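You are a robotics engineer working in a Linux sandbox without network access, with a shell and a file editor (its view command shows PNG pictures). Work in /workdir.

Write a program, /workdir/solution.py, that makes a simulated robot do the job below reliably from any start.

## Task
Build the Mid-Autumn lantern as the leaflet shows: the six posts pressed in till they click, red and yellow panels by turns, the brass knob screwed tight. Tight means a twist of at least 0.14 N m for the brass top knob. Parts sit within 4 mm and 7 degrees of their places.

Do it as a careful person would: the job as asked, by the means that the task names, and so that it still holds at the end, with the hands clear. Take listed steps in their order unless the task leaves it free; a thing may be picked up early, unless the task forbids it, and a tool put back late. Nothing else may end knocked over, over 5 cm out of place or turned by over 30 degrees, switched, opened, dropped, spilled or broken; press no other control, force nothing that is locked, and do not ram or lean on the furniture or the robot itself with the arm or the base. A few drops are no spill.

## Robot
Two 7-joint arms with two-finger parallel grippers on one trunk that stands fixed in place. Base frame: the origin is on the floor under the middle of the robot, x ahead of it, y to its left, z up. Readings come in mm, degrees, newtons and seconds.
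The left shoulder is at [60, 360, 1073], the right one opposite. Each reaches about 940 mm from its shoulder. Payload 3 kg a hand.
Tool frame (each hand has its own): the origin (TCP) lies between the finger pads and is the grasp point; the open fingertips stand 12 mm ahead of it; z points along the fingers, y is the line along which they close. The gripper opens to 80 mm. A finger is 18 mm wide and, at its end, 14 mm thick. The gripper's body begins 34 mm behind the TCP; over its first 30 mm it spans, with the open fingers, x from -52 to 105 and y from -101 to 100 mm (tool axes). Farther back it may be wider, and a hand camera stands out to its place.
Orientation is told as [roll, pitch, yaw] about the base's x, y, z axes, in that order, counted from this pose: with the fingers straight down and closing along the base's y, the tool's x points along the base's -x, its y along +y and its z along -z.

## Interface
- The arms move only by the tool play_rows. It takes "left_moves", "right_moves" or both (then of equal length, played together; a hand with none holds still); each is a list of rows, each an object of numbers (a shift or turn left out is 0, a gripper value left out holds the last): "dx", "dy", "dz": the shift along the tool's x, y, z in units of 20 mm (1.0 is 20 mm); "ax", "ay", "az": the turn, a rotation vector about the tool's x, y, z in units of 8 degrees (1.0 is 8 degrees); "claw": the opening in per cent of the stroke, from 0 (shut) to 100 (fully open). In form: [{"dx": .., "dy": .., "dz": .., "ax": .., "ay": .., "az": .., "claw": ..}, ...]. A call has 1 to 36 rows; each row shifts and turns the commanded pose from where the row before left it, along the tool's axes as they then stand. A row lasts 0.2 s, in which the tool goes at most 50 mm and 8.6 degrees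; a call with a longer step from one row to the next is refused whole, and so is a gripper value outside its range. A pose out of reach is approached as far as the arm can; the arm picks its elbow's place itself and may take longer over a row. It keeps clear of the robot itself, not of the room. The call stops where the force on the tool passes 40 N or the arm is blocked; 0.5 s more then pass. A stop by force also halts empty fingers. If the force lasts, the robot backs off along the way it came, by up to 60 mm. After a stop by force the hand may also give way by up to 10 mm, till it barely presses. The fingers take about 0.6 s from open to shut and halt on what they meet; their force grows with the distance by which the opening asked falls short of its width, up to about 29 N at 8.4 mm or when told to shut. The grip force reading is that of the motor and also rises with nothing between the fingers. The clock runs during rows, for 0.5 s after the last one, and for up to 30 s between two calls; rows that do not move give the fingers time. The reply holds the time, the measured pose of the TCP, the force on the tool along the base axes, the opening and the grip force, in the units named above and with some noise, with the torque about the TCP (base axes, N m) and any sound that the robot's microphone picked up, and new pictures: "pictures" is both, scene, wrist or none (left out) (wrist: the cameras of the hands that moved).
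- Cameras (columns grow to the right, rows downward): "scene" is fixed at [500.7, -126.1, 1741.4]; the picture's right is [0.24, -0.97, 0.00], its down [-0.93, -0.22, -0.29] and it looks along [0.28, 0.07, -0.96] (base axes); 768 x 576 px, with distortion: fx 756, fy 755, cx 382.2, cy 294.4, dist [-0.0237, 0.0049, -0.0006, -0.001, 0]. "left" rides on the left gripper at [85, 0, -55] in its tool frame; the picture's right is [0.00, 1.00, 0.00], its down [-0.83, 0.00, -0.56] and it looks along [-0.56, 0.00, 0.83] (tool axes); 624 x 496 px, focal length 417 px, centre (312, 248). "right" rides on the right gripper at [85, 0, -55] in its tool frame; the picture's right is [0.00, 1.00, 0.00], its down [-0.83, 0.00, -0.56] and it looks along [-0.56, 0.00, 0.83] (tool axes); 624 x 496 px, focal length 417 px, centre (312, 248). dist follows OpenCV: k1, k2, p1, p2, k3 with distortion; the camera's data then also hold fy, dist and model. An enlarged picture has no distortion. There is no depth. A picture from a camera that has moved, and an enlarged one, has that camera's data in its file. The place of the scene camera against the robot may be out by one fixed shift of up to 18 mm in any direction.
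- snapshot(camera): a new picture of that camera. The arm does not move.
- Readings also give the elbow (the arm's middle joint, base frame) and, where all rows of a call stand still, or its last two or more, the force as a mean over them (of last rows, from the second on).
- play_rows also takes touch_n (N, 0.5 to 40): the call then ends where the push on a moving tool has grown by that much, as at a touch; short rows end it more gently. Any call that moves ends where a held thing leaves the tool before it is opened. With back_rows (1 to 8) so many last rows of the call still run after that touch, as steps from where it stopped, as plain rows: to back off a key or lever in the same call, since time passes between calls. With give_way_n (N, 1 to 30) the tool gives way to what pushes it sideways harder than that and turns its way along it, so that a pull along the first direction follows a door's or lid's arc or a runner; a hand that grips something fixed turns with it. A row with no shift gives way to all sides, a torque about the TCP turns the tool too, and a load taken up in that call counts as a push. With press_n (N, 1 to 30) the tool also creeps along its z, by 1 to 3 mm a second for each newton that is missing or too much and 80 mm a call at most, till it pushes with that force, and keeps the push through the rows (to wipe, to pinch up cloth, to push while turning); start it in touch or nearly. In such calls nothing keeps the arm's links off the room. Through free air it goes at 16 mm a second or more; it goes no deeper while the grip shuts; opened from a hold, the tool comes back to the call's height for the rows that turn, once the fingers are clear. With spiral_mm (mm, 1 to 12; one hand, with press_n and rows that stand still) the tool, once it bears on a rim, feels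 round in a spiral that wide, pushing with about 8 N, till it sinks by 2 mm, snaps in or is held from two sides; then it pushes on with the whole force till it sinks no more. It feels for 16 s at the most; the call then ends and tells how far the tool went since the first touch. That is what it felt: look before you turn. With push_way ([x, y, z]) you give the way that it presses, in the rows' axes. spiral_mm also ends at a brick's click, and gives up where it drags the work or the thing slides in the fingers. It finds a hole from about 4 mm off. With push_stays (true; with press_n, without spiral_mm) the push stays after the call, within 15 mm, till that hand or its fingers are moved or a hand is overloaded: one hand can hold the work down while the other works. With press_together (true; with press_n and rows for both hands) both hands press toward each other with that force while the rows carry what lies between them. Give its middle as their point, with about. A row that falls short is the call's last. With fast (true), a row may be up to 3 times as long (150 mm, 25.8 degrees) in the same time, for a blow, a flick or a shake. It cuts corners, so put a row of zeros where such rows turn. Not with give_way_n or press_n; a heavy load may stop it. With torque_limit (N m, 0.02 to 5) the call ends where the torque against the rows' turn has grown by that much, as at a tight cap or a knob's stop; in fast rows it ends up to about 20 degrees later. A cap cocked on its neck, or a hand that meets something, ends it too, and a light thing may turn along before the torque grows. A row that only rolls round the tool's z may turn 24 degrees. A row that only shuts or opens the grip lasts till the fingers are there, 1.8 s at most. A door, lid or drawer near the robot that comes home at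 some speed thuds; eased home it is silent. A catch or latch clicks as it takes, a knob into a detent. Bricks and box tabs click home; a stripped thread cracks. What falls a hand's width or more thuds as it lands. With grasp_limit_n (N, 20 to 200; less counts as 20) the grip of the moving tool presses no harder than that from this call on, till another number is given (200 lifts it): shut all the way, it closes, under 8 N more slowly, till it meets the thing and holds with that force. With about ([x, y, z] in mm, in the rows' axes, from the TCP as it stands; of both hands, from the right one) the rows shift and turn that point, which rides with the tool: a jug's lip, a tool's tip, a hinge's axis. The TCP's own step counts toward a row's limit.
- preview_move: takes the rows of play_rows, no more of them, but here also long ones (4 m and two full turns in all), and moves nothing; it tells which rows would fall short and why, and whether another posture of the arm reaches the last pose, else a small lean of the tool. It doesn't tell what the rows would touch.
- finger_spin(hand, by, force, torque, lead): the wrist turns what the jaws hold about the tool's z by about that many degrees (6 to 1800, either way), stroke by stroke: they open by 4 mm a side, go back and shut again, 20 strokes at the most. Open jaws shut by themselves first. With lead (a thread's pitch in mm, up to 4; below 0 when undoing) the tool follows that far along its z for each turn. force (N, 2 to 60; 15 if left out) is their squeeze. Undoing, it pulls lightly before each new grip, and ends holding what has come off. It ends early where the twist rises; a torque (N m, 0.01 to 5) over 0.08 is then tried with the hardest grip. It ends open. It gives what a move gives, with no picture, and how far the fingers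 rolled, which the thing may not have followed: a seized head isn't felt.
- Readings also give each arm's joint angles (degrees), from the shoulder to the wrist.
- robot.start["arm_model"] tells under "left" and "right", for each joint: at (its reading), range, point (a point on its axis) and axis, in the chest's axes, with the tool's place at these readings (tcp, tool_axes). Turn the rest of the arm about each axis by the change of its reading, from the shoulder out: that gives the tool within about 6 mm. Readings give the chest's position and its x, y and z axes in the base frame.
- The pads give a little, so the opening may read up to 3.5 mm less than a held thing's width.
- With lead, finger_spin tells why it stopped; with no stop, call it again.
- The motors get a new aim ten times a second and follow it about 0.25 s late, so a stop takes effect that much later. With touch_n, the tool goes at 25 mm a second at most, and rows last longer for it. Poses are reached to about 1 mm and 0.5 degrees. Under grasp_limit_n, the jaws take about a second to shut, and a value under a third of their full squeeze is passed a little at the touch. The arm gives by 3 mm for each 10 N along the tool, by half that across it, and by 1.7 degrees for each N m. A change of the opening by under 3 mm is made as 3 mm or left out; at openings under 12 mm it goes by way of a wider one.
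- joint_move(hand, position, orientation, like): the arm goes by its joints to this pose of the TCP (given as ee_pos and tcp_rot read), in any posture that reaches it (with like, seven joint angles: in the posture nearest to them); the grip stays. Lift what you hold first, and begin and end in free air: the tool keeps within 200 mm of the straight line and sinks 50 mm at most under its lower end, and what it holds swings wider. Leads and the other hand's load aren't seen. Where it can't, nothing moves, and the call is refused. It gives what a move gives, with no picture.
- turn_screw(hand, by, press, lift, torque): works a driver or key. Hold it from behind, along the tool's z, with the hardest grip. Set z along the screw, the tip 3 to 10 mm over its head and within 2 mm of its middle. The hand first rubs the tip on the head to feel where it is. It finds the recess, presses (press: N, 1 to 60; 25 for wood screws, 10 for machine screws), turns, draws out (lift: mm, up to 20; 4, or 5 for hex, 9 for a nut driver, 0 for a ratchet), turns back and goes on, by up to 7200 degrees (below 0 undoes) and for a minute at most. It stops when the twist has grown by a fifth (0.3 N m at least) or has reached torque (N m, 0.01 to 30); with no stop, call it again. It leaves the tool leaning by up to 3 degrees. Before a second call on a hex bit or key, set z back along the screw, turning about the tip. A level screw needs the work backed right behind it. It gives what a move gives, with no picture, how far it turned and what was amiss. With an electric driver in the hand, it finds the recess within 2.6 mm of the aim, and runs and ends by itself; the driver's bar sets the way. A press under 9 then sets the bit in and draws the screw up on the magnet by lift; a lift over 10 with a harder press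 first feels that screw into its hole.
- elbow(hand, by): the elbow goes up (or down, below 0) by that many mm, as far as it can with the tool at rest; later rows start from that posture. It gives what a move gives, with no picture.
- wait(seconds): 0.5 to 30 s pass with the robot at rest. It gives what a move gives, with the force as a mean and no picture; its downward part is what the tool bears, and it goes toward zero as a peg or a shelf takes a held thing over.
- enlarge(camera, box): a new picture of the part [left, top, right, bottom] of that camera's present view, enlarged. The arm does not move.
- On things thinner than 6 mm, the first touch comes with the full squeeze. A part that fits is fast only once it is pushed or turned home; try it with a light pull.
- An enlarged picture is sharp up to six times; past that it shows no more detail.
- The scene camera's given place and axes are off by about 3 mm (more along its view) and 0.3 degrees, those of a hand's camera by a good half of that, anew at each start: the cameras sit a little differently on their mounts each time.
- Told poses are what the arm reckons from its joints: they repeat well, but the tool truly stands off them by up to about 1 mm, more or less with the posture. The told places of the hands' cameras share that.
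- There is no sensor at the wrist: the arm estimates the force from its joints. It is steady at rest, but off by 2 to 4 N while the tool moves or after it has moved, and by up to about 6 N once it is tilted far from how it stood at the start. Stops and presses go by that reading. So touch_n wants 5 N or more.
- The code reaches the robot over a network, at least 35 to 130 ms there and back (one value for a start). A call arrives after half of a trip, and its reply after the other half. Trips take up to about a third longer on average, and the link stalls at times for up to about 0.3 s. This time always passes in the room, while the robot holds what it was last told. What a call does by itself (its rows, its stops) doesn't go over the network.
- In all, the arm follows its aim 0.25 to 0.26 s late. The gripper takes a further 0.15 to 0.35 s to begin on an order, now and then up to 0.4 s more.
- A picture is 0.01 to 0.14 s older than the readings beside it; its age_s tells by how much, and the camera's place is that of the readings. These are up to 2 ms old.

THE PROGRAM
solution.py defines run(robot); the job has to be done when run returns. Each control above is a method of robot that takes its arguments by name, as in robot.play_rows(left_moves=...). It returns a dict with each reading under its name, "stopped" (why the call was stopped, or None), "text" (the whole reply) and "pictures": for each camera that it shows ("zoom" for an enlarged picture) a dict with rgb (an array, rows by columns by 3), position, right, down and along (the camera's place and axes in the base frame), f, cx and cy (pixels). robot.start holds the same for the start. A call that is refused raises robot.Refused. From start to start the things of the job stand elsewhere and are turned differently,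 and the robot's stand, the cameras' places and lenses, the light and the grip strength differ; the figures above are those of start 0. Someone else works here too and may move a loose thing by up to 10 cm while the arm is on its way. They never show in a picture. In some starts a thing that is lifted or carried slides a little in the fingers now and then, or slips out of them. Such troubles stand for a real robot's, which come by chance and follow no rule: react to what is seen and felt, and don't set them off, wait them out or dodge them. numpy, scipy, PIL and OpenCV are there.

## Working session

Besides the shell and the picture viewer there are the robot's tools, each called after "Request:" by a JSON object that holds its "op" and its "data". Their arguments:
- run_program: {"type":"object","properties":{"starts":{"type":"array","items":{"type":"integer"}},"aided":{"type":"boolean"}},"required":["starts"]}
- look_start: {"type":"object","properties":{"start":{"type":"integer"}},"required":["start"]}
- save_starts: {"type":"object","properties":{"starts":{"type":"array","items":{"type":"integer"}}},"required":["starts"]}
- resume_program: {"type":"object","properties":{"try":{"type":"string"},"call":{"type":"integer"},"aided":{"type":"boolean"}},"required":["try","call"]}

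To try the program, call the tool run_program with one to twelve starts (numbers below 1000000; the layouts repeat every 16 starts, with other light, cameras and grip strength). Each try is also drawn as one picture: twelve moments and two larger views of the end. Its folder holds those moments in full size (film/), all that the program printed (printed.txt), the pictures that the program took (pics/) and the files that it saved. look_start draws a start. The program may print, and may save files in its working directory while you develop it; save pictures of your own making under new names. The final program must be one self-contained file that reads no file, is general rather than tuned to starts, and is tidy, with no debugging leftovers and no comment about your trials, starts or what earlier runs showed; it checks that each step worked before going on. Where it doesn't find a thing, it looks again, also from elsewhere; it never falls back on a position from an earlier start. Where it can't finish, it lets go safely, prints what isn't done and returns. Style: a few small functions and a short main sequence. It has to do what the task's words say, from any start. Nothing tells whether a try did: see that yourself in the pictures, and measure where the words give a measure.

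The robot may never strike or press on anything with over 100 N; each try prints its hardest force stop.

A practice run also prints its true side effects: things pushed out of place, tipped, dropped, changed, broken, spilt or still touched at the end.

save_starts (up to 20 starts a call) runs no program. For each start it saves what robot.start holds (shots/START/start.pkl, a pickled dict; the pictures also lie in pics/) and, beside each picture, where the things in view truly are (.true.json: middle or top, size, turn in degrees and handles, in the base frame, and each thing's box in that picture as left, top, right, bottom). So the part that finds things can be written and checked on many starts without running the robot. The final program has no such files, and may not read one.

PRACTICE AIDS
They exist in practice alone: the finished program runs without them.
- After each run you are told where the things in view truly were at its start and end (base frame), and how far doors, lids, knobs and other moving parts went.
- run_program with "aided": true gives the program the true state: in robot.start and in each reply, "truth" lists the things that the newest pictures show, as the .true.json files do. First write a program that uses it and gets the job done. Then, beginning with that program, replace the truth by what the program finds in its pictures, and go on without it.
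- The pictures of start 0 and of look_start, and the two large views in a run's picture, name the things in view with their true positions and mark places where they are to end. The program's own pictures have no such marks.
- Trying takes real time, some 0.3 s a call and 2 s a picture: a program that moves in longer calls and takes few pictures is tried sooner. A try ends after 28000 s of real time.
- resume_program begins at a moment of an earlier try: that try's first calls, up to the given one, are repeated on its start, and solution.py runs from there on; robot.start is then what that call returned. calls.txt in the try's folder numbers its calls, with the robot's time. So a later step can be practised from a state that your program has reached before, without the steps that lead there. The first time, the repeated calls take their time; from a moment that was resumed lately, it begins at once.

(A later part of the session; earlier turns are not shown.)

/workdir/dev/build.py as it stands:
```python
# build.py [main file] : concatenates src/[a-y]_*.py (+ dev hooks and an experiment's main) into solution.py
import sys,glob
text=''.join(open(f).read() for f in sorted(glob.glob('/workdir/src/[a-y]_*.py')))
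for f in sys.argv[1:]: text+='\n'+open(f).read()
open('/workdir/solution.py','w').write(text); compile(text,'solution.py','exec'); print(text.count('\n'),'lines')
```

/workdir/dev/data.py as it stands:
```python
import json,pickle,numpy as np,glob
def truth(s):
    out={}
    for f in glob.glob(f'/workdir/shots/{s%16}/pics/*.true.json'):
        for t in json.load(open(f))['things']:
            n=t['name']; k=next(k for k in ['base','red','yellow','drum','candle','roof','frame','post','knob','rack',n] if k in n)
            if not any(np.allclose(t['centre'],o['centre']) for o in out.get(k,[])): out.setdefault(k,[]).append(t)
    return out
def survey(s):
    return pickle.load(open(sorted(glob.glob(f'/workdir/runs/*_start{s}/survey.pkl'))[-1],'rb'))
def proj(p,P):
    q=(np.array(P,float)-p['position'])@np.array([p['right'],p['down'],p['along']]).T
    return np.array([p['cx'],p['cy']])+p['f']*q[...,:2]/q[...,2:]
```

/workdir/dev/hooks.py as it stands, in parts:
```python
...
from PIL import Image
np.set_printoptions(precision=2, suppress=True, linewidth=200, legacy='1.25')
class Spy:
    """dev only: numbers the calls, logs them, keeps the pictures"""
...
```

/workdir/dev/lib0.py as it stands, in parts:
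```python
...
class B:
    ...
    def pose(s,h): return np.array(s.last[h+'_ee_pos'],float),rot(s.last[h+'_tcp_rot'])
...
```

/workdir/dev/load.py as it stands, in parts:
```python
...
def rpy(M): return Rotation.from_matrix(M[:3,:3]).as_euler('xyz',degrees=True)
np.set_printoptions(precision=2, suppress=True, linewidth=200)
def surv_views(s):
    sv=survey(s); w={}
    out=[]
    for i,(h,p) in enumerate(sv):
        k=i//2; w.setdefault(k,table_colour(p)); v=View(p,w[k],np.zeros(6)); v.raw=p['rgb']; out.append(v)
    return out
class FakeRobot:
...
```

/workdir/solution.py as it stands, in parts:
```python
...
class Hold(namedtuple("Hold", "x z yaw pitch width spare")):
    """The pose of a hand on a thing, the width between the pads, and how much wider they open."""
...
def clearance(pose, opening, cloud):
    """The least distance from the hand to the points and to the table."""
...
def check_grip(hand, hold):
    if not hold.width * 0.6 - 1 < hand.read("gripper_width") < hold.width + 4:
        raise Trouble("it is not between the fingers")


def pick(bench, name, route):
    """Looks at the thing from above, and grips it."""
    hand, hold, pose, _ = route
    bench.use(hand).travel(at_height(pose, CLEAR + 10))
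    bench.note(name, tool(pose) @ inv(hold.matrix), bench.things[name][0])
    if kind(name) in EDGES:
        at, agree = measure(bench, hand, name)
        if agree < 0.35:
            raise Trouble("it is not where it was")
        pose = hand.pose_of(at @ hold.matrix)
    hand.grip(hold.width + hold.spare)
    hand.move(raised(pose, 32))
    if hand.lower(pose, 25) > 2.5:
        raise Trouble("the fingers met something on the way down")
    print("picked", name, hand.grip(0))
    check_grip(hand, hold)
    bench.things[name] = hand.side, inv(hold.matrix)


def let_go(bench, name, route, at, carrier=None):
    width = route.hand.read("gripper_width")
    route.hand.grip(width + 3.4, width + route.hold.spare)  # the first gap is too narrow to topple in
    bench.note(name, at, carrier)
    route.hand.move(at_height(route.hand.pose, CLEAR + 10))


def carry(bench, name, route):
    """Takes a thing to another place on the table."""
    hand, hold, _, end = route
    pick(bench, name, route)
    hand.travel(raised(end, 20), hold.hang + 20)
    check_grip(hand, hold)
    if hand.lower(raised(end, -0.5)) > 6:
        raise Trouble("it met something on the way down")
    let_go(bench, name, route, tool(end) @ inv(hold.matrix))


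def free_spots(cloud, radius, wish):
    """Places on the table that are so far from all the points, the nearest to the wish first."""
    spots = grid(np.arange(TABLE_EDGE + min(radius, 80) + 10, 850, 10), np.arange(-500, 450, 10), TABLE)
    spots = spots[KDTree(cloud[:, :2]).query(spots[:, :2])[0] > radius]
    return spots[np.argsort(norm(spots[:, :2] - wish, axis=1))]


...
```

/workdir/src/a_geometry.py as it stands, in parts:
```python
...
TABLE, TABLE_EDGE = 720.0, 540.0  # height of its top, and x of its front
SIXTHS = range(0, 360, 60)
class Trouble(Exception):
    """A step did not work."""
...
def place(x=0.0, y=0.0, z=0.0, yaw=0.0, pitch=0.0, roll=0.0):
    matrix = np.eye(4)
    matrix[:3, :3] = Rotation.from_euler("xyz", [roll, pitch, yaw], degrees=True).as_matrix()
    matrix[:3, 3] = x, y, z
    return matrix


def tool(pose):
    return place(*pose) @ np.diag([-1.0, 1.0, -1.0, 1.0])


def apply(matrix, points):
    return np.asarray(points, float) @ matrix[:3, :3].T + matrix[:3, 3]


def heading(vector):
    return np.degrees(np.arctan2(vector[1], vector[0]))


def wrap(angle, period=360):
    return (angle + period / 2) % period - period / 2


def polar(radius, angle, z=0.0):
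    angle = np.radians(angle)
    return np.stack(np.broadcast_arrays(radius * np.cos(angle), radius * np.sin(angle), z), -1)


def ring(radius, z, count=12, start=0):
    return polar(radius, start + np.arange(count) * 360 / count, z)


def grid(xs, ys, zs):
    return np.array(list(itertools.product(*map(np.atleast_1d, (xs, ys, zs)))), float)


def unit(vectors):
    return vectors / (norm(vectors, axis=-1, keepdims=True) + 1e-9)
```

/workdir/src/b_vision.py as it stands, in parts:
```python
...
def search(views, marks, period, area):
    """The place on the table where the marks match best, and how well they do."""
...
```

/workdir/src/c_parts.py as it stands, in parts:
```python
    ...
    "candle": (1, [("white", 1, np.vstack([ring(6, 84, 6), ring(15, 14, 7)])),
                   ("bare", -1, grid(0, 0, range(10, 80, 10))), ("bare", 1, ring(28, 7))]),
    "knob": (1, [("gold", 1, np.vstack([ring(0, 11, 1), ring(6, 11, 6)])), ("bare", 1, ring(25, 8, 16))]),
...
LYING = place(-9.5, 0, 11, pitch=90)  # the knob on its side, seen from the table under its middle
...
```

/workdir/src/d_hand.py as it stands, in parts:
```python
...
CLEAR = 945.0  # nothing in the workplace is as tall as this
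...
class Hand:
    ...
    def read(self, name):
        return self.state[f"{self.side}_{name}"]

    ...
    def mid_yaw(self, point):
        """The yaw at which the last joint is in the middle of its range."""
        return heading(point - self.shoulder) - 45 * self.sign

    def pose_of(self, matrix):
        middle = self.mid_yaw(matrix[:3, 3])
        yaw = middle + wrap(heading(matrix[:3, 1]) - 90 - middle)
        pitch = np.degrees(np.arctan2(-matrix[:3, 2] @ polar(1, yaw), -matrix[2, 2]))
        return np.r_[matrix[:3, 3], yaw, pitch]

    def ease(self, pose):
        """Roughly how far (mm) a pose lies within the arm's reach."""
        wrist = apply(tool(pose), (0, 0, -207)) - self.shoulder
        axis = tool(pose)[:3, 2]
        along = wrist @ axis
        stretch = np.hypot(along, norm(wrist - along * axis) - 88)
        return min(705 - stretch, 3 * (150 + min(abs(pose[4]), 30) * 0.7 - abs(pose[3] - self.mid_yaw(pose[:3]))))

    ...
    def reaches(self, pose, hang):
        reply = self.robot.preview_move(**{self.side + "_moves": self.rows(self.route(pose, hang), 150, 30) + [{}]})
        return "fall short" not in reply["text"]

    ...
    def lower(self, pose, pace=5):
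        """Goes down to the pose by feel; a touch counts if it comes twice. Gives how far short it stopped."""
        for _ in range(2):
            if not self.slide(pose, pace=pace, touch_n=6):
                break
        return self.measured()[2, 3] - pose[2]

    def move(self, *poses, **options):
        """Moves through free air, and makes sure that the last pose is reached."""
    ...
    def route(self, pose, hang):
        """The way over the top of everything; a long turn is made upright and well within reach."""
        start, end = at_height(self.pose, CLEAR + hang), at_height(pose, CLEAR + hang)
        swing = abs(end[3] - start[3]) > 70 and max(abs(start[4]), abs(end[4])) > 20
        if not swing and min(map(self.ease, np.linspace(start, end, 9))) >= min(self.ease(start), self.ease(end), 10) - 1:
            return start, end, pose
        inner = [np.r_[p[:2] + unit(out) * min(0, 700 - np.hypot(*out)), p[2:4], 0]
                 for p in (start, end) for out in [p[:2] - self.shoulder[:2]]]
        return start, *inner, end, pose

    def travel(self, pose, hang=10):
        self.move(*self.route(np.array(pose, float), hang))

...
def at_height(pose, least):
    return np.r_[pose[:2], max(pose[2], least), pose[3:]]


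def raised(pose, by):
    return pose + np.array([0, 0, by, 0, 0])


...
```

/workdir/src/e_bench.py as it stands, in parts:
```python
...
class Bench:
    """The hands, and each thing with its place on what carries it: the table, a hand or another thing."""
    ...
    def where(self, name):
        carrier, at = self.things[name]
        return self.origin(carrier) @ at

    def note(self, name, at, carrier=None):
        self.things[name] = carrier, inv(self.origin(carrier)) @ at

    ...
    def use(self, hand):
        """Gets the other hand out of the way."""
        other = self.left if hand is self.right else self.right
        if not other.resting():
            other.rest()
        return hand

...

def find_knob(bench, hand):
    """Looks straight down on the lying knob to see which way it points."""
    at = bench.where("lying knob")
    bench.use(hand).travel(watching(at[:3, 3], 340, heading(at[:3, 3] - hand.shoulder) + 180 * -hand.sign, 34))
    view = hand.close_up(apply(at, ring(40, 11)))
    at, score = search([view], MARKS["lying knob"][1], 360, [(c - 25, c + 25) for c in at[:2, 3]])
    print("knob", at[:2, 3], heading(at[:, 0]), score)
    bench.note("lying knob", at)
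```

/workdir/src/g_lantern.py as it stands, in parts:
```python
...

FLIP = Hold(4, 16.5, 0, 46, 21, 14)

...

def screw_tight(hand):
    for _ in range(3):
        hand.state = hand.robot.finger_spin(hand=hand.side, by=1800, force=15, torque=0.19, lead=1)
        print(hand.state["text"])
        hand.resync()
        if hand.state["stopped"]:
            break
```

```bash
cd /workdir && python - <<'EOF'
exec(open('/workdir/dev/load.py').read())
W=np.vstack([ring(6, 84, 6), ring(15, 14, 7)])
cands={
 'a':[("white", 1, W),("bare", -2, np.vstack([ring(15,14,12),ring(6,84,6)])), ("gold",0.5,grid(0,0,range(30,70,8))), ("bare", 1, ring(28, 7))],
 'b':[("white", 1, W),("bare", -2, np.vstack([ring(15,14,12),ring(6,84,6)])), ("white",-0.5,np.vstack([grid(0,0,range(30,70,8)),ring(0,84,2)])), ("bare", 1, ring(28, 7))],
 'c':[("white", 1, W),("bare", -2, ring(16,14,12)), ("white",-0.5,ring(0,84,1)), ("bare", 1, ring(28, 7)),("gold",-0.5,ring(15,14,12))],
}
for k,marks in cands.items():
    a=[];b=[]
    for s in range(16):
        vs=surv_views(s); c=truth(s)['candle'][0]['centre']; m=50; by=truth(s)['base'][0]['centre'][1]
        at,sc=max((search(vs,marks,1,ar) for ar in [((560,900),(by-430,c[1]-m)),((560,900),(min(c[1]+m,by+470),by+480))]),key=lambda r:r[1])
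        at0,sc0=search(vs,marks,1,[(c[0]-15,c[0]+15),(c[1]-15,c[1]+15)])
        a.append(sc0); b.append(sc)
    print(k,np.array(a),np.array(b),min(np.array(a)-b),sep='\n')
EOF
```

```text
a
[0.85 0.86 0.82 0.87 0.75 0.81 0.86 0.79 0.83 0.83 0.79 0.77 0.9  0.84 0.79 0.75]
[0.6  0.59 0.63 0.74 0.6  0.64 0.63 0.71 0.59 0.62 0.65 0.75 0.76 0.6  0.61 0.6 ]
0.027518723334795103
b
[0.92 0.91 0.88 0.95 0.8  0.88 0.93 0.88 0.91 0.89 0.88 0.85 0.93 0.9  0.86 0.83]
[0.69 0.63 0.65 0.75 0.64 0.66 0.72 0.68 0.63 0.67 0.64 0.72 0.75 0.64 0.72 0.63]
0.13381507241116208
c
[0.9  0.91 0.87 0.96 0.81 0.89 0.93 0.88 0.9  0.88 0.87 0.83 0.92 0.89 0.86 0.85]
[0.72 0.7  0.74 0.77 0.68 0.74 0.73 0.72 0.7  0.73 0.7  0.71 0.77 0.7  0.69 0.72]
0.11584868675623183
```

```bash
cd /workdir && python - <<'EOF'
p='src/c_parts.py'; s=open(p).read()
s=s.replace('''                   ("bare", -1, grid(0, 0, range(10, 80, 10))), ("bare", 1, ring(28, 7))]),''',
'''                   ("white", -0.5, grid(0, 0, (30, 38, 46, 54, 62, 84, 84))),
                   ("bare", -2, np.vstack([ring(15, 14), ring(6, 84, 6)])), ("bare", 1, ring(28, 7))]),''')
open(p,'w').write(s)

p='src/g_lantern.py'; s=open(p).read()
a=s.index('FLIP = Hold'); b=s.index('def screw_tight')
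s=s[:a]+s[b:]
open(p,'w').write(s)
EOF
cat > src/f_room.py <<'EOF'


# ---------------------------------------------------------------- making ready

FLIP = Hold(4, 16.5, 0, 46, 21, 14)
NOWHERE = np.zeros((0, 3))


def lay_aside(bench, name, room, wish, keep_clear=NOWHERE):
    """Takes a thing to a free place; the knob will point at the robot there."""
    spots = free_spots(np.vstack([bench.cloud(name), keep_clear]), room, wish)[:24:4]
    carry(bench, name, plan(bench, name, [place(*spot, 180 + turn) for spot in spots for turn in (-15, 0, 15)]))


def low_way(start, site, cloud):
    """The bent line along which the base keeps farthest from the points."""
    rim = apply(start, np.linspace(ring(83, 0, 6), ring(83, 0, 6, 60), 8).reshape(-1, 3)) - start[:3, 3]
    bends = grid(range(-90, 91, 15), range(-90, 91, 15), 0)
    middles = (start[:3, 3] + site) / 2 + bends
    lines = np.hstack([np.linspace(start[:3, 3], middles, 12, axis=1), np.linspace(middles, site, 12, axis=1)])
    gaps = KDTree(cloud[:, :2]).query((lines[:, :, None] + rim)[..., :2])[0].min(2)
    best = np.argmin(np.exp(-gaps / 4).sum(1) + norm(bends, axis=1) / 1000)
    print("way", lines[best, 11], site, gaps[best].round())
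    return lines[best]


def clear_site(bench):
    """Chooses where to build, within easy reach, and clears that place and the way to it."""
    loose = ["lying knob", "frame"]
    for name in loose[:]:
        cloud = bench.cloud("base", *loose)
        site = next(spot for spot in free_spots(cloud, 103, (635, -100)) if spot[0] >= 630)
        line = low_way(bench.where("base"), site, cloud)
        keep_clear = (line[:, None] + ring(90, 0, 40)).reshape(-1, 3)
        if name == "lying knob":
            find_knob(bench)
            lay_aside(bench, name, 45, (610, site[1] + 340), np.vstack([keep_clear, ring(150, 0, 60) + site, site]))
        elif norm(line[:, :2] - bench.where(name)[:2, 3], axis=1).min() < 180:
            lay_aside(bench, name, 90, (640, site[1] + 190), np.vstack([keep_clear, site]))
    return line


def bring_base_near(bench):
    """Carries the base by its rod, just above the table, and turns it so that all its slots can be reached."""
    line = clear_site(bench)
    site, yaw = line[-1], heading(bench.where("base")[:, 0])
    turn = wrap(heading(site - bench.right.shoulder) + 15 - yaw, 60)
    hand, hold, _, end = route = plan(bench, "base", [place(*site, yaw + turn)])
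    pick(bench, "base", route)
    start = raised(hand.pose, 15)
    hand.move(start, *(start + np.r_[spot - line[0], 0, 0] for spot in (line[11], site)), raised(end, 15), pace=20)
    set_down(bench, "base", route)


def stand_knob(bench):
    """Takes the knob with the hand leaning one way, and sets it down with the hand leaning the other."""
    for last in (False, False, True):
        find_knob(bench)
        spot = bench.where("lying knob")[:3, 3]
        goals = [place(*spot + (0, 0, 3), yaw, 16) @ inv(LYING) for yaw in range(0, 360, 30)]
        try:
            route = plan(bench, "lying knob", goals, [FLIP])
            break
        except Trouble:
            if last:
                raise
            lay_aside(bench, "lying knob", 115, (610, spot[1]))
    carry(bench, "lying knob", route)
    del bench.things["lying knob"]
    bench.note("knob", place(*spot))
EOF
python - <<'EOF'
p='/workdir/src/f_carry.py'; s=open(p).read()
a=s.index('def carry('); b=s.index('def free_spots')
s=s[:a]+'''def set_down(bench, name, route):
    hand, hold, _, end = route
    check_grip(hand, hold)
    if hand.lower(raised(end, -0.5)) > 6:
        raise Trouble("it met something on the way down")
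    let_go(bench, name, route, tool(end) @ inv(hold.matrix))


def carry(bench, name, route):
    """Takes a thing to another place on the table."""
    pick(bench, name, route)
    route.hand.travel(raised(route.end, 20), route.hold.hang + 20)
    set_down(bench, name, route)


'''+s[b:]
s=s.replace("    bench.use(hand).travel(at_height(pose, CLEAR + 10))\n    bench.note(name, tool(pose)","    bench.use(hand).travel(at_height(pose, CLEAR + 10))\n    bench.note(name, tool(pose)")
open(p,'w').write(s)
p='/workdir/src/e_bench.py'; s=open(p).read()
s=s.replace('''def find_knob(bench, hand):''','''def find_knob(bench):''').replace('''    at = bench.where("lying knob")
    bench.use(hand).travel(watching''','''    at = bench.where("lying knob")
    hand = bench.left if at[1, 3] > -120 else bench.right
    bench.use(hand).travel(watching''')
open(p,'w').write(s)
EOF
cat > src/z_main.py <<'EOF'


# ---------------------------------------------------------------- the job

def steps(bench):
    yield find_all,
    yield calibrate, bench.left, "frame"
    yield install, "candle", place(z=17)
    yield install, "drum", place(z=37)
    yield bring_base_near,
    yield calibrate, bench.right, "base"
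    for i, angle in enumerate(SIXTHS):
        yield install, f"post {i}", place(*polar(68, angle, 17)), "base", press_home
    for i, angle in enumerate((30, 150, 270, 90, 210, 330)):
        yield install, f"panel {i}", place(*polar(58.9, angle, 17), angle + 90)
    yield install, "frame", place(z=137)
    yield install, "roof", place(z=151)
    yield stand_knob,
    yield install, "knob", place(z=42), "roof", screw_tight
EOF
cat > dev/dry.py <<'EOF'
# dry.py [layouts] : runs the whole job without a simulator: planning, reach and clearance along every row
exec(open('/workdir/dev/load.py').read()); exec(open('/workdir/src/z_main.py').read())
import time,io,contextlib,traceback
LAY=pickle.load(open('/workdir/tmp/layouts.pkl','rb'))
class Dry:
    class Refused(Exception): pass
    def __init__(s):
        s.start=dict(FakeRobot.start); s.st=dict(s.start,stopped=None,heard='snap',text='',left_wrist_force=[0,0,0],right_wrist_force=[0,0,0])
        s.M={h:tool([480,y,1080,0,0]) for h,y in(('left',450),('right',-450))}; s.rows=0; s.calls=0; s.worst=(99,); s.ease=(999,); s.target=()
    def preview_move(s,**k): return dict(text='')
    def finger_spin(s,**k): return dict(s.st,stopped='tight')
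    def play_rows(s,**k):
        h='left' if 'left_moves' in k else 'right'; hand=getattr(s.bench,h); s.calls+=1
        held=[n for n,(c,_) in s.bench.things.items() if c==h]
        cloud=s.bench.cloud(*held,*s.target) if s.bench.things else np.zeros((0,3))
        for r in k[h+'_moves']:
            s.rows+=1; g=lambda *n:np.array([r.get(a,0) for a in n]); D=np.eye(4); D[:3,3]=g('dx','dy','dz')*20; D[:3,:3]=Rotation.from_rotvec(g('ax','ay','az')*8,degrees=True).as_matrix()
            s.M[h]=s.M[h]@D
            if 'claw' in r: s.st[h+'_gripper_width']=r['claw']*.8 or s.width
            if 'dx' in r:
                p=hand.pose_of(s.M[h]); s.ease=min(s.ease,(round(hand.ease(p)),tuple(p.round())))
                if p[2]<1010: s.worst=min(s.worst,(round(clearance(p,s.st[h+'_gripper_width'],cloud),1),tuple(p.round())))
        M=s.M[h]@np.diag([-1,1,-1,1]); s.st[h+'_ee_pos']=M[:3,3].copy(); s.st[h+'_tcp_rot']=rpy(M)
        return dict(s.st)
_plan=plan
def plan(bench,name,*a,**k):
    r=_plan(bench,name,*a,**k); R.width=r.hold.width; R.target=(name,); return r
def measure(bench,hand,name): return bench.where(name),1.0
def find_all(bench): bench.things,bench.fence=dict(LAY[S][0]),LAY[S][1]
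Hand.close_up=lambda *a,**k:None
_search=search
def search(views,marks,period,area): return R.bench.where('lying knob'),1.0
def fit(views,model,at,play,window=4,mount=None):
    if mount is not None: mount[:]=0.01
    return at,1.0
verbose='-v' in sys.argv
for S in [int(a) for a in sys.argv[1:] if a!='-v'] or range(16):
    R=Dry(); bench=R.bench=Bench(R); t=time.time(); out=[]
    for step,*args in steps(bench):
        buf=io.StringIO(); R.worst=(99,); R.ease=(999,); label=step.__name__+' '+' '.join(a for a in args if isinstance(a,str))
        try:
            with contextlib.redirect_stdout(buf): step(bench,*args)
        except Trouble as e:
            print(S,'TROUBLE',label,e,'\n'+buf.getvalue()); break
        plans=[l for l in buf.getvalue().splitlines() if l.startswith(('plan','way'))]
        if verbose: print(label,'clear',R.worst[0],'ease',R.ease[0],*plans,sep='  ')
        elif R.worst[0]<3 or R.ease[0]<8: print('  ',S,label,'clear',R.worst[0],np.array(R.worst[1:]),'ease',R.ease[0],np.array(R.ease[1:]))
        out+=[l.split(' (')[0].split()[-1][0] for l in plans if l[0]=='p']
    print(S,'base',bench.where('base')[:2,3],''.join(out),'rows',R.rows,'calls',R.calls,round(time.time()-t),'s',flush=True)
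EOF
python dev/findall.py 2>&1 | grep -v -e Warn -e '  knob' | cut -c1-150 | head -16; timeout 400 python dev/dry.py 0 -v
```

```text
0 {'base': 1.0, 'frame': 0.8, 'roof': 3.3, 'drum': 2.2, 'candle': 1.1, 'posts': 3.6, 'red': 2.4} [0.96, 1.0, 0.87, 0.95, 0.92, 0.94, 0.78] [655. -25.]
1 {'base': 2.5, 'frame': 4.6, 'roof': 2.2, 'drum': 3.8, 'candle': 0.6, 'posts': 5.8, 'red': 5.6} [0.98, 1.0, 0.9, 0.97, 0.91, 0.95, 0.8] [ 608.2 -148.
2 {'base': 2.3, 'frame': 5.8, 'roof': 3.3, 'drum': 7.0, 'candle': 3.1, 'posts': 3.5, 'red': 5.3} [0.97, 1.0, 0.91, 0.9, 0.88, 0.97, 0.77] [676.3 -40.6
3 {'base': 0.9, 'frame': 1.7, 'roof': 1.4, 'drum': 3.8, 'candle': 2.2, 'posts': 4.9, 'red': 2.9} [0.97, 1.0, 0.87, 0.93, 0.95, 0.94, 0.84] [654.3 -44.
4 {'base': 1.3, 'frame': 2.1, 'roof': 2.3, 'drum': 2.8, 'candle': 2.6, 'posts': 4.5, 'red': 3.8} [0.97, 1.0, 0.91, 0.95, 0.8, 0.94, 0.81] [622.5 -66.8
5 {'base': 3.5, 'frame': 2.5, 'roof': 2.2, 'drum': 5.6, 'candle': 4.1, 'posts': 4.6, 'red': 6.6} [0.98, 1.0, 0.91, 0.95, 0.88, 0.92, 0.82] [655.6 -24.
6 {'base': 1.8, 'frame': 3.0, 'roof': 4.1, 'drum': 2.4, 'candle': 2.2, 'posts': 4.9, 'red': 6.3} [0.99, 1.0, 0.9, 0.94, 0.92, 0.96, 0.81] [ 615.7 -196
7 {'base': 0.8, 'frame': 4.0, 'roof': 1.7, 'drum': 5.0, 'candle': 1.9, 'posts': 4.0, 'red': 5.4} [0.97, 1.0, 0.89, 0.94, 0.88, 0.94, 0.82] [616.3 -99.
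8 {'base': 5.5, 'frame': 2.6, 'roof': 3.2, 'drum': 7.5, 'candle': 2.8, 'posts': 8.5, 'red': 4.8} [0.97, 0.97, 0.89, 0.89, 0.91, 0.96, 0.81] [683.7 -74
9 {'base': 2.2, 'frame': 2.6, 'roof': 4.0, 'drum': 4.1, 'candle': 0.9, 'posts': 3.2, 'red': 5.6} [0.97, 1.0, 0.91, 0.91, 0.89, 0.94, 0.81] [696.9 -54.
10 {'base': 0.3, 'frame': 0.9, 'roof': 1.4, 'drum': 2.8, 'candle': 1.4, 'posts': 4.6, 'red': 2.4} [0.97, 1.0, 0.89, 0.9, 0.88, 0.94, 0.76] [691.2 -85.
11 {'base': 3.8, 'frame': 5.3, 'roof': 5.6, 'drum': 5.4, 'candle': 2.3, 'posts': 6.3, 'red': 5.1} [0.97, 1.0, 0.87, 0.91, 0.85, 0.96, 0.82] [ 630.7 -1
12 {'base': 2.8, 'frame': 3.2, 'roof': 2.6, 'drum': 2.6, 'candle': 1.6, 'posts': 2.5, 'red': 2.6} [0.99, 1.0, 0.91, 0.96, 0.93, 0.94, 0.81] [698.1 -98
13 {'base': 3.8, 'frame': 2.6, 'roof': 3.6, 'drum': 4.8, 'candle': 1.3, 'posts': 3.2, 'red': 5.1} [0.91, 1.0, 0.89, 0.91, 0.9, 0.9, 0.77] [670.7 -28.1
14 {'base': 3.9, 'frame': 4.1, 'roof': 3.4, 'drum': 5.6, 'candle': 3.6, 'posts': 2.3, 'red': 6.3} [0.99, 1.0, 0.93, 0.91, 0.86, 0.96, 0.86] [ 624.3 -2
15 {'base': 0.5, 'frame': 4.8, 'roof': 1.9, 'drum': 2.1, 'candle': 5.2, 'posts': 4.5, 'red': 3.7} [0.94, 0.98, 0.89, 0.91, 0.83, 0.97, 0.79] [635.7 -3
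find_all   clear  99  ease  999
calibrate frame  clear  99  ease  86
install candle  clear  6.2  ease  33  plan candle left (0, 79, 0, 45, 16, 20) [11.2, np.float64(8.5)] [ 673.2  191.3  799.  -180.    45. ] [ 824.4  -41.9  841.  -199.8   45. ]
install drum  clear  5.7  ease  34  plan drum left (0, 84, 0, 45, 15, 20) [11.2, np.float64(8.5)] [665. 265. 804.  75.  45.] [ 824.4  -41.9  846.  -199.8   45. ]
bring_base_near   clear  6.2  ease  24  way [792.2  -55.95 720.  ] [760. -70. 720.] [14. 17. 20. 23. 26. 29. 32. 34. 37. 40. 42. 40. 40. 38. 36. 35. 34. 33. 31. 30. 29. 28. 27. 24.]  plan lying knob left (0, 16.5, 30, 20, 27.0, 14) [np.float64(6.6), 11.2] [653.1 -28.7 736.5  31.3  20. ] [ 605.   270.   736.5 -165.    20. ]  way [792.2  -55.95 720.  ] [760. -70. 720.] [14. 17. 20. 23. 26. 29. 32. 34. 37. 40. 42. 40. 40. 38. 36. 35. 34. 33. 31. 30. 29. 28. 27. 24.]  plan frame left (34, 13.5, 0, 0, 6.2, 14) [11.2, 11.2] [ 624.41   59.59  733.5  -151.9     0.  ] [ 615.96   95.96  733.5  -135.      0.  ]  plan base left (0, 190, 120, 35, 4.7, 25) [np.float64(10.3), np.float64(10.7)] [ 824.4  -41.9  910.  -214.8   35. ] [ 760.   -70.   910.  -202.5   35. ]
calibrate base  clear  81.9  ease  72
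install post 0 base  clear  1.1  ease  23  plan post 0 right (0, 111, 0, 22, 12, 14) [np.float64(10.7), np.float64(4.3)] [ 761.31 -409.95  843.     91.7    22.  ] [813.95 -28.6  848.   187.5   22.  ]
install post 1 base  clear  6.4  ease  24  plan post 1 right (0, 111, 0, -12, 12, 14) [np.float64(11.0), np.float64(10.2)] [ 760.07 -367.97  843.     46.7   -12.  ] [751.12  -2.58 848.    67.5  -12.  ]
install post 2 base  clear  11.5  ease  53  plan post 2 right (0, 111, 0, 0, 12, 14) [np.float64(10.6), np.float64(10.5)] [ 758.82 -325.99  843.     46.7     0.  ] [697.17 -43.98 848.    37.5   -0.  ]
install post 3 base  clear  11.0  ease  63  plan post 3 right (0, 111, 0, 0, 12, 14) [np.float64(10.6), np.float64(10.7)] [ 757.58 -284.01  843.     46.7     0.  ] [ 706.05 -111.4   848.     37.5    -0.  ]
install post 4 base  clear  11.5  ease  23  plan post 4 right (0, 111, 0, 0, 12, 14) [np.float64(10.6), np.float64(10.2)] [ 756.33 -242.03  843.     46.7     0.  ] [ 768.88 -137.42  848.     37.5    -0.  ]
install post 5 base  clear  1.1  ease  40  plan post 5 right (0, 111, 0, 22, 12, 14) [11.2, np.float64(4.5)] [ 755.09 -200.05  843.    166.7    22.  ] [822.83 -96.02 848.   187.5   22.  ]
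install panel 0  clear  3.3  ease  44  plan panel 0 right (9.5, 117.5, 0, 30, 3.2, 8) [11.2, np.float64(6.7)] [614.37 -98.23 849.5  190.3   30.  ] [773.76 -11.95 853.8  157.5   30.  ]
install panel 1  clear  2.8  ease  -1  plan panel 1 right (12, 117.5, 0, 25, 3.2, 8) [11.2, np.float64(5.8)] [ 625.5  -173.45  849.5   190.3    25.  ] [703.17 -89.59 853.8  -82.5   25.  ]
install panel 2  clear  3.3  ease  -1  plan panel 2 right (9.5, 117.5, 0, 30, 3.2, 8) [11.2, np.float64(6.7)] [ 621.16 -135.62  849.5   190.3    30.  ] [ 788.32 -122.51  853.8   217.5    30.  ]
install panel 3  clear  3.3  ease  63  plan panel 3 right (9.5, 117.5, 0, 30, 3.2, 8) [np.float64(11.1), np.float64(7.0)] [ 641.54 -247.78  849.5   190.3    30.  ] [716.6  -29.06 853.8  217.5   30.  ]
install panel 4  clear  2.8  ease  79  plan panel 4 right (12, 117.5, 0, 25, 3.2, 8) [np.float64(10.9), np.float64(6.4)] [ 645.88 -285.61  849.5   190.3    25.  ] [ 726.38 -119.83  853.8   157.5    25.  ]
0 TROUBLE install panel 5 there is no way to carry it 

0 base [760. -70.] lllllrrrrrrrrrrr rows 1844 calls 277 20 s
```

```bash
cd /workdir && ls src && python - <<'EOF'
p='/workdir/src/f_carry.py'; s=open(p).read()
a=s.index('def free_spots')
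s=s[:a]+'''def free_spots(cloud, room, wish):
    """Places along the table's front that are so far from all the points, the nearest to the wish first."""
    spots = grid(np.arange(wish[0], 800, 10), np.arange(-500, 450, 10), TABLE)
    spots = spots[KDTree(cloud[:, :2]).query(spots[:, :2])[0] > room]
    if not len(spots):
        raise Trouble("there is no free place")
    return spots[np.argsort(norm((spots[:, :2] - wish) * (4, 1), axis=1))]
'''
open(p,'w').write(s)
p='/workdir/src/f_room.py'; s=open(p).read()
s=s.replace("site = next(spot for spot in free_spots(cloud, 103, (635, -100)) if spot[0] >= 630)","site = free_spots(cloud, 103, (635, -100))[0]")
open(p,'w').write(s)
p='/workdir/dev/load.py'; s=open(p).read()
s=s.replace("linewidth=200)","linewidth=200, legacy='1.25')")
open(p,'w').write(s)
EOF
(timeout 550 python dev/dry.py 0 1 2 3 4 5 6 7 > tmp/dry_a.txt 2>&1 &) ; timeout 550 python dev/dry.py 8 9 10 11 12 13 14 15 > tmp/dry_b.txt 2>&1; sleep 5; cat tmp/dry_a.txt tmp/dry_b.txt | cut -c1-220
```

```text
a_geometry.py
b_vision.py
c_parts.py
d_hand.py
e_bench.py
f_carry.py
f_room.py
g_lantern.py
z_main.py
0 TROUBLE bring_base_near  there is no free place 
way [714.7   39.05 720.  ] [635.  30. 720.] [14. 24. 34. 44. 46. 40. 36. 33. 31. 30. 30. 30. 30. 34. 39. 39. 34. 29. 25. 22. 22. 22. 23. 23.]
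knob [653.1 -28.7] 1.3 1.0
plan lying knob left (0, 16.5, 30, 20, 27.0, 14) [6.6, 11.2] [653.1 -28.7 736.5  31.3  20. ] [ 620.   310.   736.5 -135.    20. ]
picked lying knob 27.0
way [714.7   39.05 720.  ] [635.  30. 720.] [14. 24. 34. 44. 46. 40. 36. 33. 31. 30. 30. 30. 30. 34. 39. 39. 34. 29. 25. 22. 22. 22. 23. 23.]

0 base [824.4 -41.9] ll rows 478 calls 52 3 s
   1 install panel 1 clear 2.8 [[575. -52. 854. 103.  25.]] ease 78 [[ 668. -172. 1063.  186.    0.]]
   1 install panel 2 clear 2.8 [[ 667. -101.  854.  223.   25.]] ease 37 [[ 667. -101.  854.  223.   25.]]
   1 install panel 4 clear 2.8 [[ 607. -103.  854.  163.   25.]] ease 80 [[598. -48. 955. 219.  29.]]
   1 install panel 5 clear 3.3 [[695. -46. 854. -77.  30.]] ease 6 [[ 687.  -49. 1063.  -77.   -0.]]
   1 install frame clear 11.8 [[627. -17. 871. 103.   0.]] ease 6 [[687. -49. 955. -77.  -0.]]
1 base [635. -50.] lllllrrrrrrrrrrrrrlll rows 2543 calls 359 16 s
   2 install post 0 base clear 1.7 [[ 868. -223.  943.  -20.  -30.]] ease 38 [[ 684.    7. 1056.  -61.  -30.]]
   2 install panel 1 clear 2.8 [[575. -43. 854. 104.  25.]] ease 50 [[ 673. -221. 1063.  -21.   25.]]
   2 install panel 4 clear 2.8 [[607. -93. 854. 164.  25.]] ease 89 [[591. -32. 955. 218.  29.]]
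   2 install panel 5 clear 3.3 [[694. -35. 854. -76.  30.]] ease 6 [[ 683.  -41. 1063.  -76.   -0.]]
   2 install frame clear 11.8 [[602. -31. 871. 164.  -0.]] ease 6 [[683. -41. 955. -76.  -0.]]
2 base [635. -40.] lllrlrrrrrrrrrrrrrlll rows 2495 calls 358 15 s
   3 install panel 1 clear 2.8 [[575. -98. 854.  99.  25.]] ease 148 [[ 575.  -98. 1062.   99.   25.]]
   3 install panel 4 clear 2.8 [[ 603. -151.  854.  159.   25.]] ease 88 [[600. -89. 955. 213.  29.]]
   3 install panel 5 clear 3.3 [[ 695. -100.  854.  -81.   30.]] ease 6 [[ 695. -100. 1062.  -81.   -0.]]
   3 install frame clear 11.8 [[603. -88. 870. 159.  -0.]] ease 6 [[ 695. -100.  955.  -81.   -0.]]
3 base [ 635. -100.] lllllrrrrrrrrrrrrrlll rows 2355 calls 355 18 s
   4 install panel 1 clear 2.8 [[575.  -6. 854. 107.  25.]] ease 23 [[ 685. -143. 1062.  -19.   25.]]
   4 install panel 2 clear 3.3 [[672. -47. 854. 227.  30.]] ease -15 [[ 672.  -47. 1062.  227.   -0.]]
   4 install panel 4 clear 2.8 [[610. -55. 854. 167.  25.]] ease 89 [[589.   6. 955. 220.  30.]]
   4 install panel 5 clear 3.3 [[694.   8. 854. -73.  30.]] ease 6 [[ 665.   -9. 1062.  -73.    0.]]
   4 install frame clear 11.5 [[ 612.  -25.  871. -133.   -0.]] ease 6 [[665.  -9. 955. -73.  -0.]]
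4 base [635.   0.] lllllrrrrrrrrrrrrllll rows 2393 calls 353 15 s
8 TROUBLE bring_base_near  there is no way to carry it 
way [725.35   3.75 720.  ] [635.   0. 720.] [14. 22. 30. 39. 41. 40. 39. 39. 40. 41. 41. 39. 39. 35. 32. 28. 25. 25. 26. 26. 26. 26. 27. 27.]
knob [678.7 -75.6] 26.9 1.0

8 base [815.7 -22.5] ll rows 348 calls 41 2 s
   9 install panel 3 clear 2.8 [[585.  -6. 854. 224.  25.]] ease 60 [[ 665. -113.  955.  218.   29.]]
   9 install panel 4 clear 2.8 [[607. -93. 854. 164.  25.]] ease 77 [[591. -45. 955. 218.  25.]]
9 base [635. -40.] lllllrrrrrrrrrrrrllll rows 2253 calls 352 19 s
   10 install post 0 base clear 8.5 [[ 827. -384.  943.   46.  -22.]] ease -4 [[ 686.  -47. 1056.  -80.    0.]]
   10 install post 1 base clear 10.8 [[ 826. -342.  843.   46.  -30.]] ease -4 [[686. -47. 955. -80.   0.]]
   10 install panel 0 clear 2.8 [[644. -31. 854. 160.  25.]] ease 45 [[ 660. -215. 1062.   17.   25.]]
   10 install panel 1 clear 2.8 [[575. -89. 854. 100.  25.]] ease 22 [[ 648. -258. 1062.  197.   -0.]]
   10 install panel 2 clear 2.8 [[ 664. -143.  854.  220.   25.]] ease 11 [[ 660. -295.  955.  197.   -0.]]
   10 install panel 4 clear 2.8 [[ 604. -141.  854.  160.   25.]] ease 43 [[ 682. -367.  849.  197.   25.]]
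   10 install panel 5 clear 3.3 [[695. -89. 854. -80.  30.]] ease 1 [[ 674. -330. 1062.  197.   -0.]]
   10 install frame clear 11.8 [[ 667. -102.  870.  -20.    0.]] ease 6 [[695. -89. 955. -80.   0.]]
10 base [635. -90.] lllllrrrrrrrrrrrrrlll rows 2467 calls 357 18 s
11 TROUBLE bring_base_near  there is no free place 
way [723.75 -86.25 720.  ] [ 635. -100.  720.] [17. 25. 33. 41. 49. 57. 63. 63. 63. 64. 65. 67. 67. 65. 62. 59. 57. 54. 51. 49. 46. 44. 43. 44.]
knob [ 635.  -101.8] 34.7 1.0
plan lying knob left (0, 14.5, 0, 0, 21.0, 14) [10.4, 11.2] [ 635.  -101.8  734.5   34.7    0. ] [ 610.   240.   734.5 -165.     0. ]
picked lying knob 21.0
way [723.75 -86.25 720.  ] [ 635. -100.  720.] [17. 25. 33. 41. 49. 57. 63. 63. 63. 64. 65. 67. 67. 65. 62. 59. 57. 54. 51. 49. 46. 44. 43. 44.]

11 base [812.5 -72.5] ll rows 475 calls 52 4 s
12 TROUBLE bring_base_near  there is no way to carry it 
way [714.65  10.3  720.  ] [635.   0. 720.] [32. 39. 46. 54. 61. 61. 61. 61. 62. 62. 62. 62. 62. 60. 56. 51. 47. 42. 38. 34. 30. 25. 22. 20.]
knob [697.5 -91.9] -19.300000000000033 1.0

12 base [794.3  20.6] ll rows 350 calls 41 1 s
13 TROUBLE bring_base_near  there is no free place 
way [726.55  19.35 720.  ] [635.  10. 720.] [16. 24. 32. 40. 45. 43. 41. 39. 39. 38. 38. 38. 38. 41. 36. 32. 27. 25. 25. 24. 24. 23. 23. 23.]
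knob [672.6 -36.2] 1.3 1.0
plan lying knob left (0, 14.5, 30, 0, 27.0, 14) [10.5, 11.2] [672.6 -36.2 734.5  31.3   0. ] [ 610.   300.   734.5 -150.     0. ]
picked lying knob 27.0
way [726.55  19.35 720.  ] [635.  10. 720.] [16. 24. 32. 40. 45. 43. 41. 39. 39. 38. 38. 38. 38. 41. 36. 32. 27. 25. 25. 24. 24. 23. 23. 23.]

13 base [818.1 -31.3] ll rows 383 calls 50 3 s
   14 install candle clear 5.6 [[ 800. -136.  841. -212.   45.]] ease 7 [[ 800. -136.  841. -212.   45.]]
   14 install drum clear 5.0 [[ 800. -136.  846. -227.   55.]] ease 4 [[ 641.  -30. 1029. -227.    0.]]
   14 bring_base_near  clear 17.6 [[ 626. -225.  737.  -69.  -20.]] ease 4 [[ 641.  -30.  955. -227.    0.]]
   14 install post 0 base clear 6.5 [[ 829. -487.  859.   29.  -22.]] ease -4 [[ 688.  -57. 1056.  -81.   -0.]]
   14 install post 1 base clear 3.4 [[ 830. -445.  859.   29.  -12.]] ease -4 [[688. -57. 955. -81.  -0.]]
   14 install panel 1 clear 2.8 [[575. -98. 854.  99.  25.]] ease 49 [[ 683. -386. 1063.   24.   25.]]
   14 install panel 2 clear 2.8 [[ 663. -153.  854.  219.   25.]] ease -16 [[ 663. -153. 1063.  219.    0.]]
14 TROUBLE install panel 3 there is no way to carry it 

14 base [ 635. -100.] llllrrrrrrrrrr rows 1813 calls 245 10 s
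   15 install panel 1 clear 2.8 [[575. -52. 854. 103.  25.]] ease 127 [[ 575.  -52. 1063.  103.   25.]]
   15 install panel 2 clear 2.8 [[ 667. -101.  854.  223.   25.]] ease -16 [[ 667. -101. 1063.  223.    0.]]
   15 install panel 4 clear 2.8 [[ 607. -103.  854.  163.   25.]] ease 87 [[594. -53. 955. 216.  29.]]
   15 install panel 5 clear 2.8 [[695. -48. 854. -77.  25.]] ease 7 [[ 688.  -51. 1063.  -77.   -0.]]
   15 install frame clear 11.8 [[602. -40. 871. 163.   0.]] ease 7 [[688. -51. 955. -77.  -0.]]
15 base [635. -50.] llllrrrrrrrrrrrrrlll rows 2399 calls 347 15 s
```

```bash
cd /workdir && python - <<'EOF'
p='/workdir/src/d_hand.py'; s=open(p).read()
old=s[s.index("        inner = [np.r_[p[:2] + unit(out)"):s.index("    def travel(")]
new='''        return start, self.relaxed(start), self.relaxed(end), end, pose

    def relaxed(self, pose):
        out, middle = pose[:2] - self.shoulder[:2], self.mid_yaw(pose[:3])
        return np.r_[pose[:2] + unit(out) * min(0, 700 - norm(out)), pose[2], np.clip(pose[3], middle - 135, middle + 135), 0]

'''
s=s.replace(old,new); open(p,'w').write(s)
EOF
cat > dev/x8.py <<'EOF'
def run(robot):
    bench=Bench(Spy(robot)); h=bench.use(bench.right); h.travel([620,-200,1062,60,0])
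    for xy in ((715,-498),(690,-420),(600,-400),(660,-150),(690,-50),(690,20)):
        for pitch in (25,30):
            out=[]
            for sign in (1,-1):
                mid=h.mid_yaw(np.r_[xy,850]); ok=None
                for d in range(156,200,4):
                    if not h.reaches(np.array([*xy,850,mid+sign*d,pitch]),117): break
                    ok=d
                out.append(ok)
            print(xy,pitch,round(mid),out)
    for pitch in (20,25,30):
        for hang in (0,40,117):
            p=np.array([733,-490,850,24,pitch]); print('forward',pitch,hang,h.reaches(p,hang),round(h.ease(p)),round(h.ease(at_height(p,CLEAR+hang))))
    print(robot.start['arm_model']['right'])
EOF
python dev/build.py dev/hooks.py dev/x8.py
```

```text
994 lines
```

Request:
{"op": "run_program", "data": {"starts": [14]}}

```text
start 14: the program ran to its end; ended at 42 s after 273 calls; force stops 0; side effects: none; picture: runs/024_start14/film.png
truly, at the start (base frame, mm): lantern base middle [802.0, -133.0, 822.0], turned -77.0 degrees; red silk panel middle [647.0, -321.0, 790.0], turned 24.0 degrees; yellow silk panel middle [692.0, -423.0, 790.0], turned 24.0 degrees; red silk panel middle [661.0, -353.0, 790.0], turned 24.0 degrees; shadow drum middle [717.0, 260.0, 759.0], turned -53.0 degrees; yellow silk panel middle [708.0, -457.0, 790.0], turned 24.0 degrees; red silk panel middle [677.0, -388.0, 790.0], turned 24.0 degrees; yellow silk panel middle [724.0, -494.0, 790.0], turned 24.0 degrees; green lantern roof middle [794.0, 113.0, 741.0], turned -89.0 degrees; electric candle middle [603.0, 127.0, 762.0], turned -150.0 degrees; six-sided top frame middle [617.0, -48.0, 727.0], turned 86.0 degrees; bamboo post middle [834.0, -278.0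, 797.0], turned -1.0 degrees; bamboo post middle [834.0, -320.0, 797.0], turned -1.0 degrees; bamboo post middle [833.0, -362.0, 797.0], turned -1.0 degrees; bamboo post middle [832.0, -404.0, 797.0], turned -1.0 degrees; bamboo post middle [832.0, -446.0, 797.0], turned -1.0 degrees
truly, at the end (base frame, mm): lantern base middle [802.0, -133.0, 822.0], turned -77.0 degrees; red silk panel middle [647.0, -321.0, 790.0], turned 24.0 degrees; yellow silk panel middle [692.0, -423.0, 790.0], turned 24.0 degrees; red silk panel middle [661.0, -353.0, 790.0], turned 24.0 degrees; shadow drum middle [717.0, 260.0, 759.0], turned -53.0 degrees; yellow silk panel middle [708.0, -457.0, 790.0], turned 24.0 degrees; red silk panel middle [677.0, -388.0, 790.0], turned 24.0 degrees; yellow silk panel middle [724.0, -494.0, 790.0], turned 24.0 degrees; green lantern roof middle [794.0, 113.0, 741.0], turned -89.0 degrees; electric candle middle [603.0, 127.0, 762.0], turned -150.0 degrees; six-sided top frame middle [617.0, -48.0, 727.0], turned 86.0 degrees; bamboo post middle [834.0, -278.0, 797.0], turned -1.0 degrees; bamboo post middle [834.0, -320.0, 797.0], turned -1.0 degrees; bamboo post middle [833.0, -362.0, 797.0], turned -1.0 degrees; bamboo post middle [832.0, -404.0, 797.0], turned -1.0 degrees; bamboo post middle [832.0, -446.0, 797.0], turned -1.0 degrees
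(715, -498) 25 33 [196, 196]
(715, -498) 30 33 [192, 196]
(690, -420) 25 40 [196, 196]
(690, -420) 30 40 [196, 196]
(600, -400) 25 41 [196, 196]
(600, -400) 30 41 [196, 196]
(660, -150) 25 64 [196, 196]
(660, -150) 30 64 [196, 196]
(690, -50) 25 71 [192, 196]
(690, -50) 30 71 [192, 196]
(690, 20) 25 76 [188, 196]
(690, 20) 30 76 [188, 196]
forward 20 0 True 45 38
forward 20 40 True 45 32
forward 20 117 True 45 13
forward 25 0 True 28 22
forward 25 40 True 28 16
forward 25 117 True 28 -3
forward 30 0 True 12 6
forward 30 40 True 12 0
forward 30 117 False 12 -18
{'at': [0.49, -2.68, -0.21, 125.8, -0.04, 56.93, 0.26], 'range': [[-164.0, 164.0], [-99.0, 99.0], [-164.0, 164.0], [6.0, 174.0], [-164.0, 164.0], [-33.0, 179.0], [-209.0, 119.0]], 'point': [[60.0, -360.0, 0.0], [60.0, -360.0, 0.0], [45.2, -360.1, 315.7], [127.6, -359.7, 319.5], [494.3, -357.9, 178.8], [494.3, -357.9, 178.8], [582.2, -357.5, 71.7]], 'axis': [[0.0, 0.0, 1.0], [-0.0085, 1.0, 0.0], [-0.0468, -0.0004, 0.9989], [-0.0048, 1.0, 0.0002], [0.8375, 0.0041, -0.5464], [-0.0052, 1.0, -0.0004], [-0.0008, -0.0004, -1.0]], 'slides': [False, False, False, False, False, False, False], 'tcp': [582.1, -357.6, -28.3], 'tool_axes': [[-1.0, -0.0006, 0.0008], [-0.0006, 1.0, -0.0004], [-0.0008, -0.0004, -1.0]]}
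```

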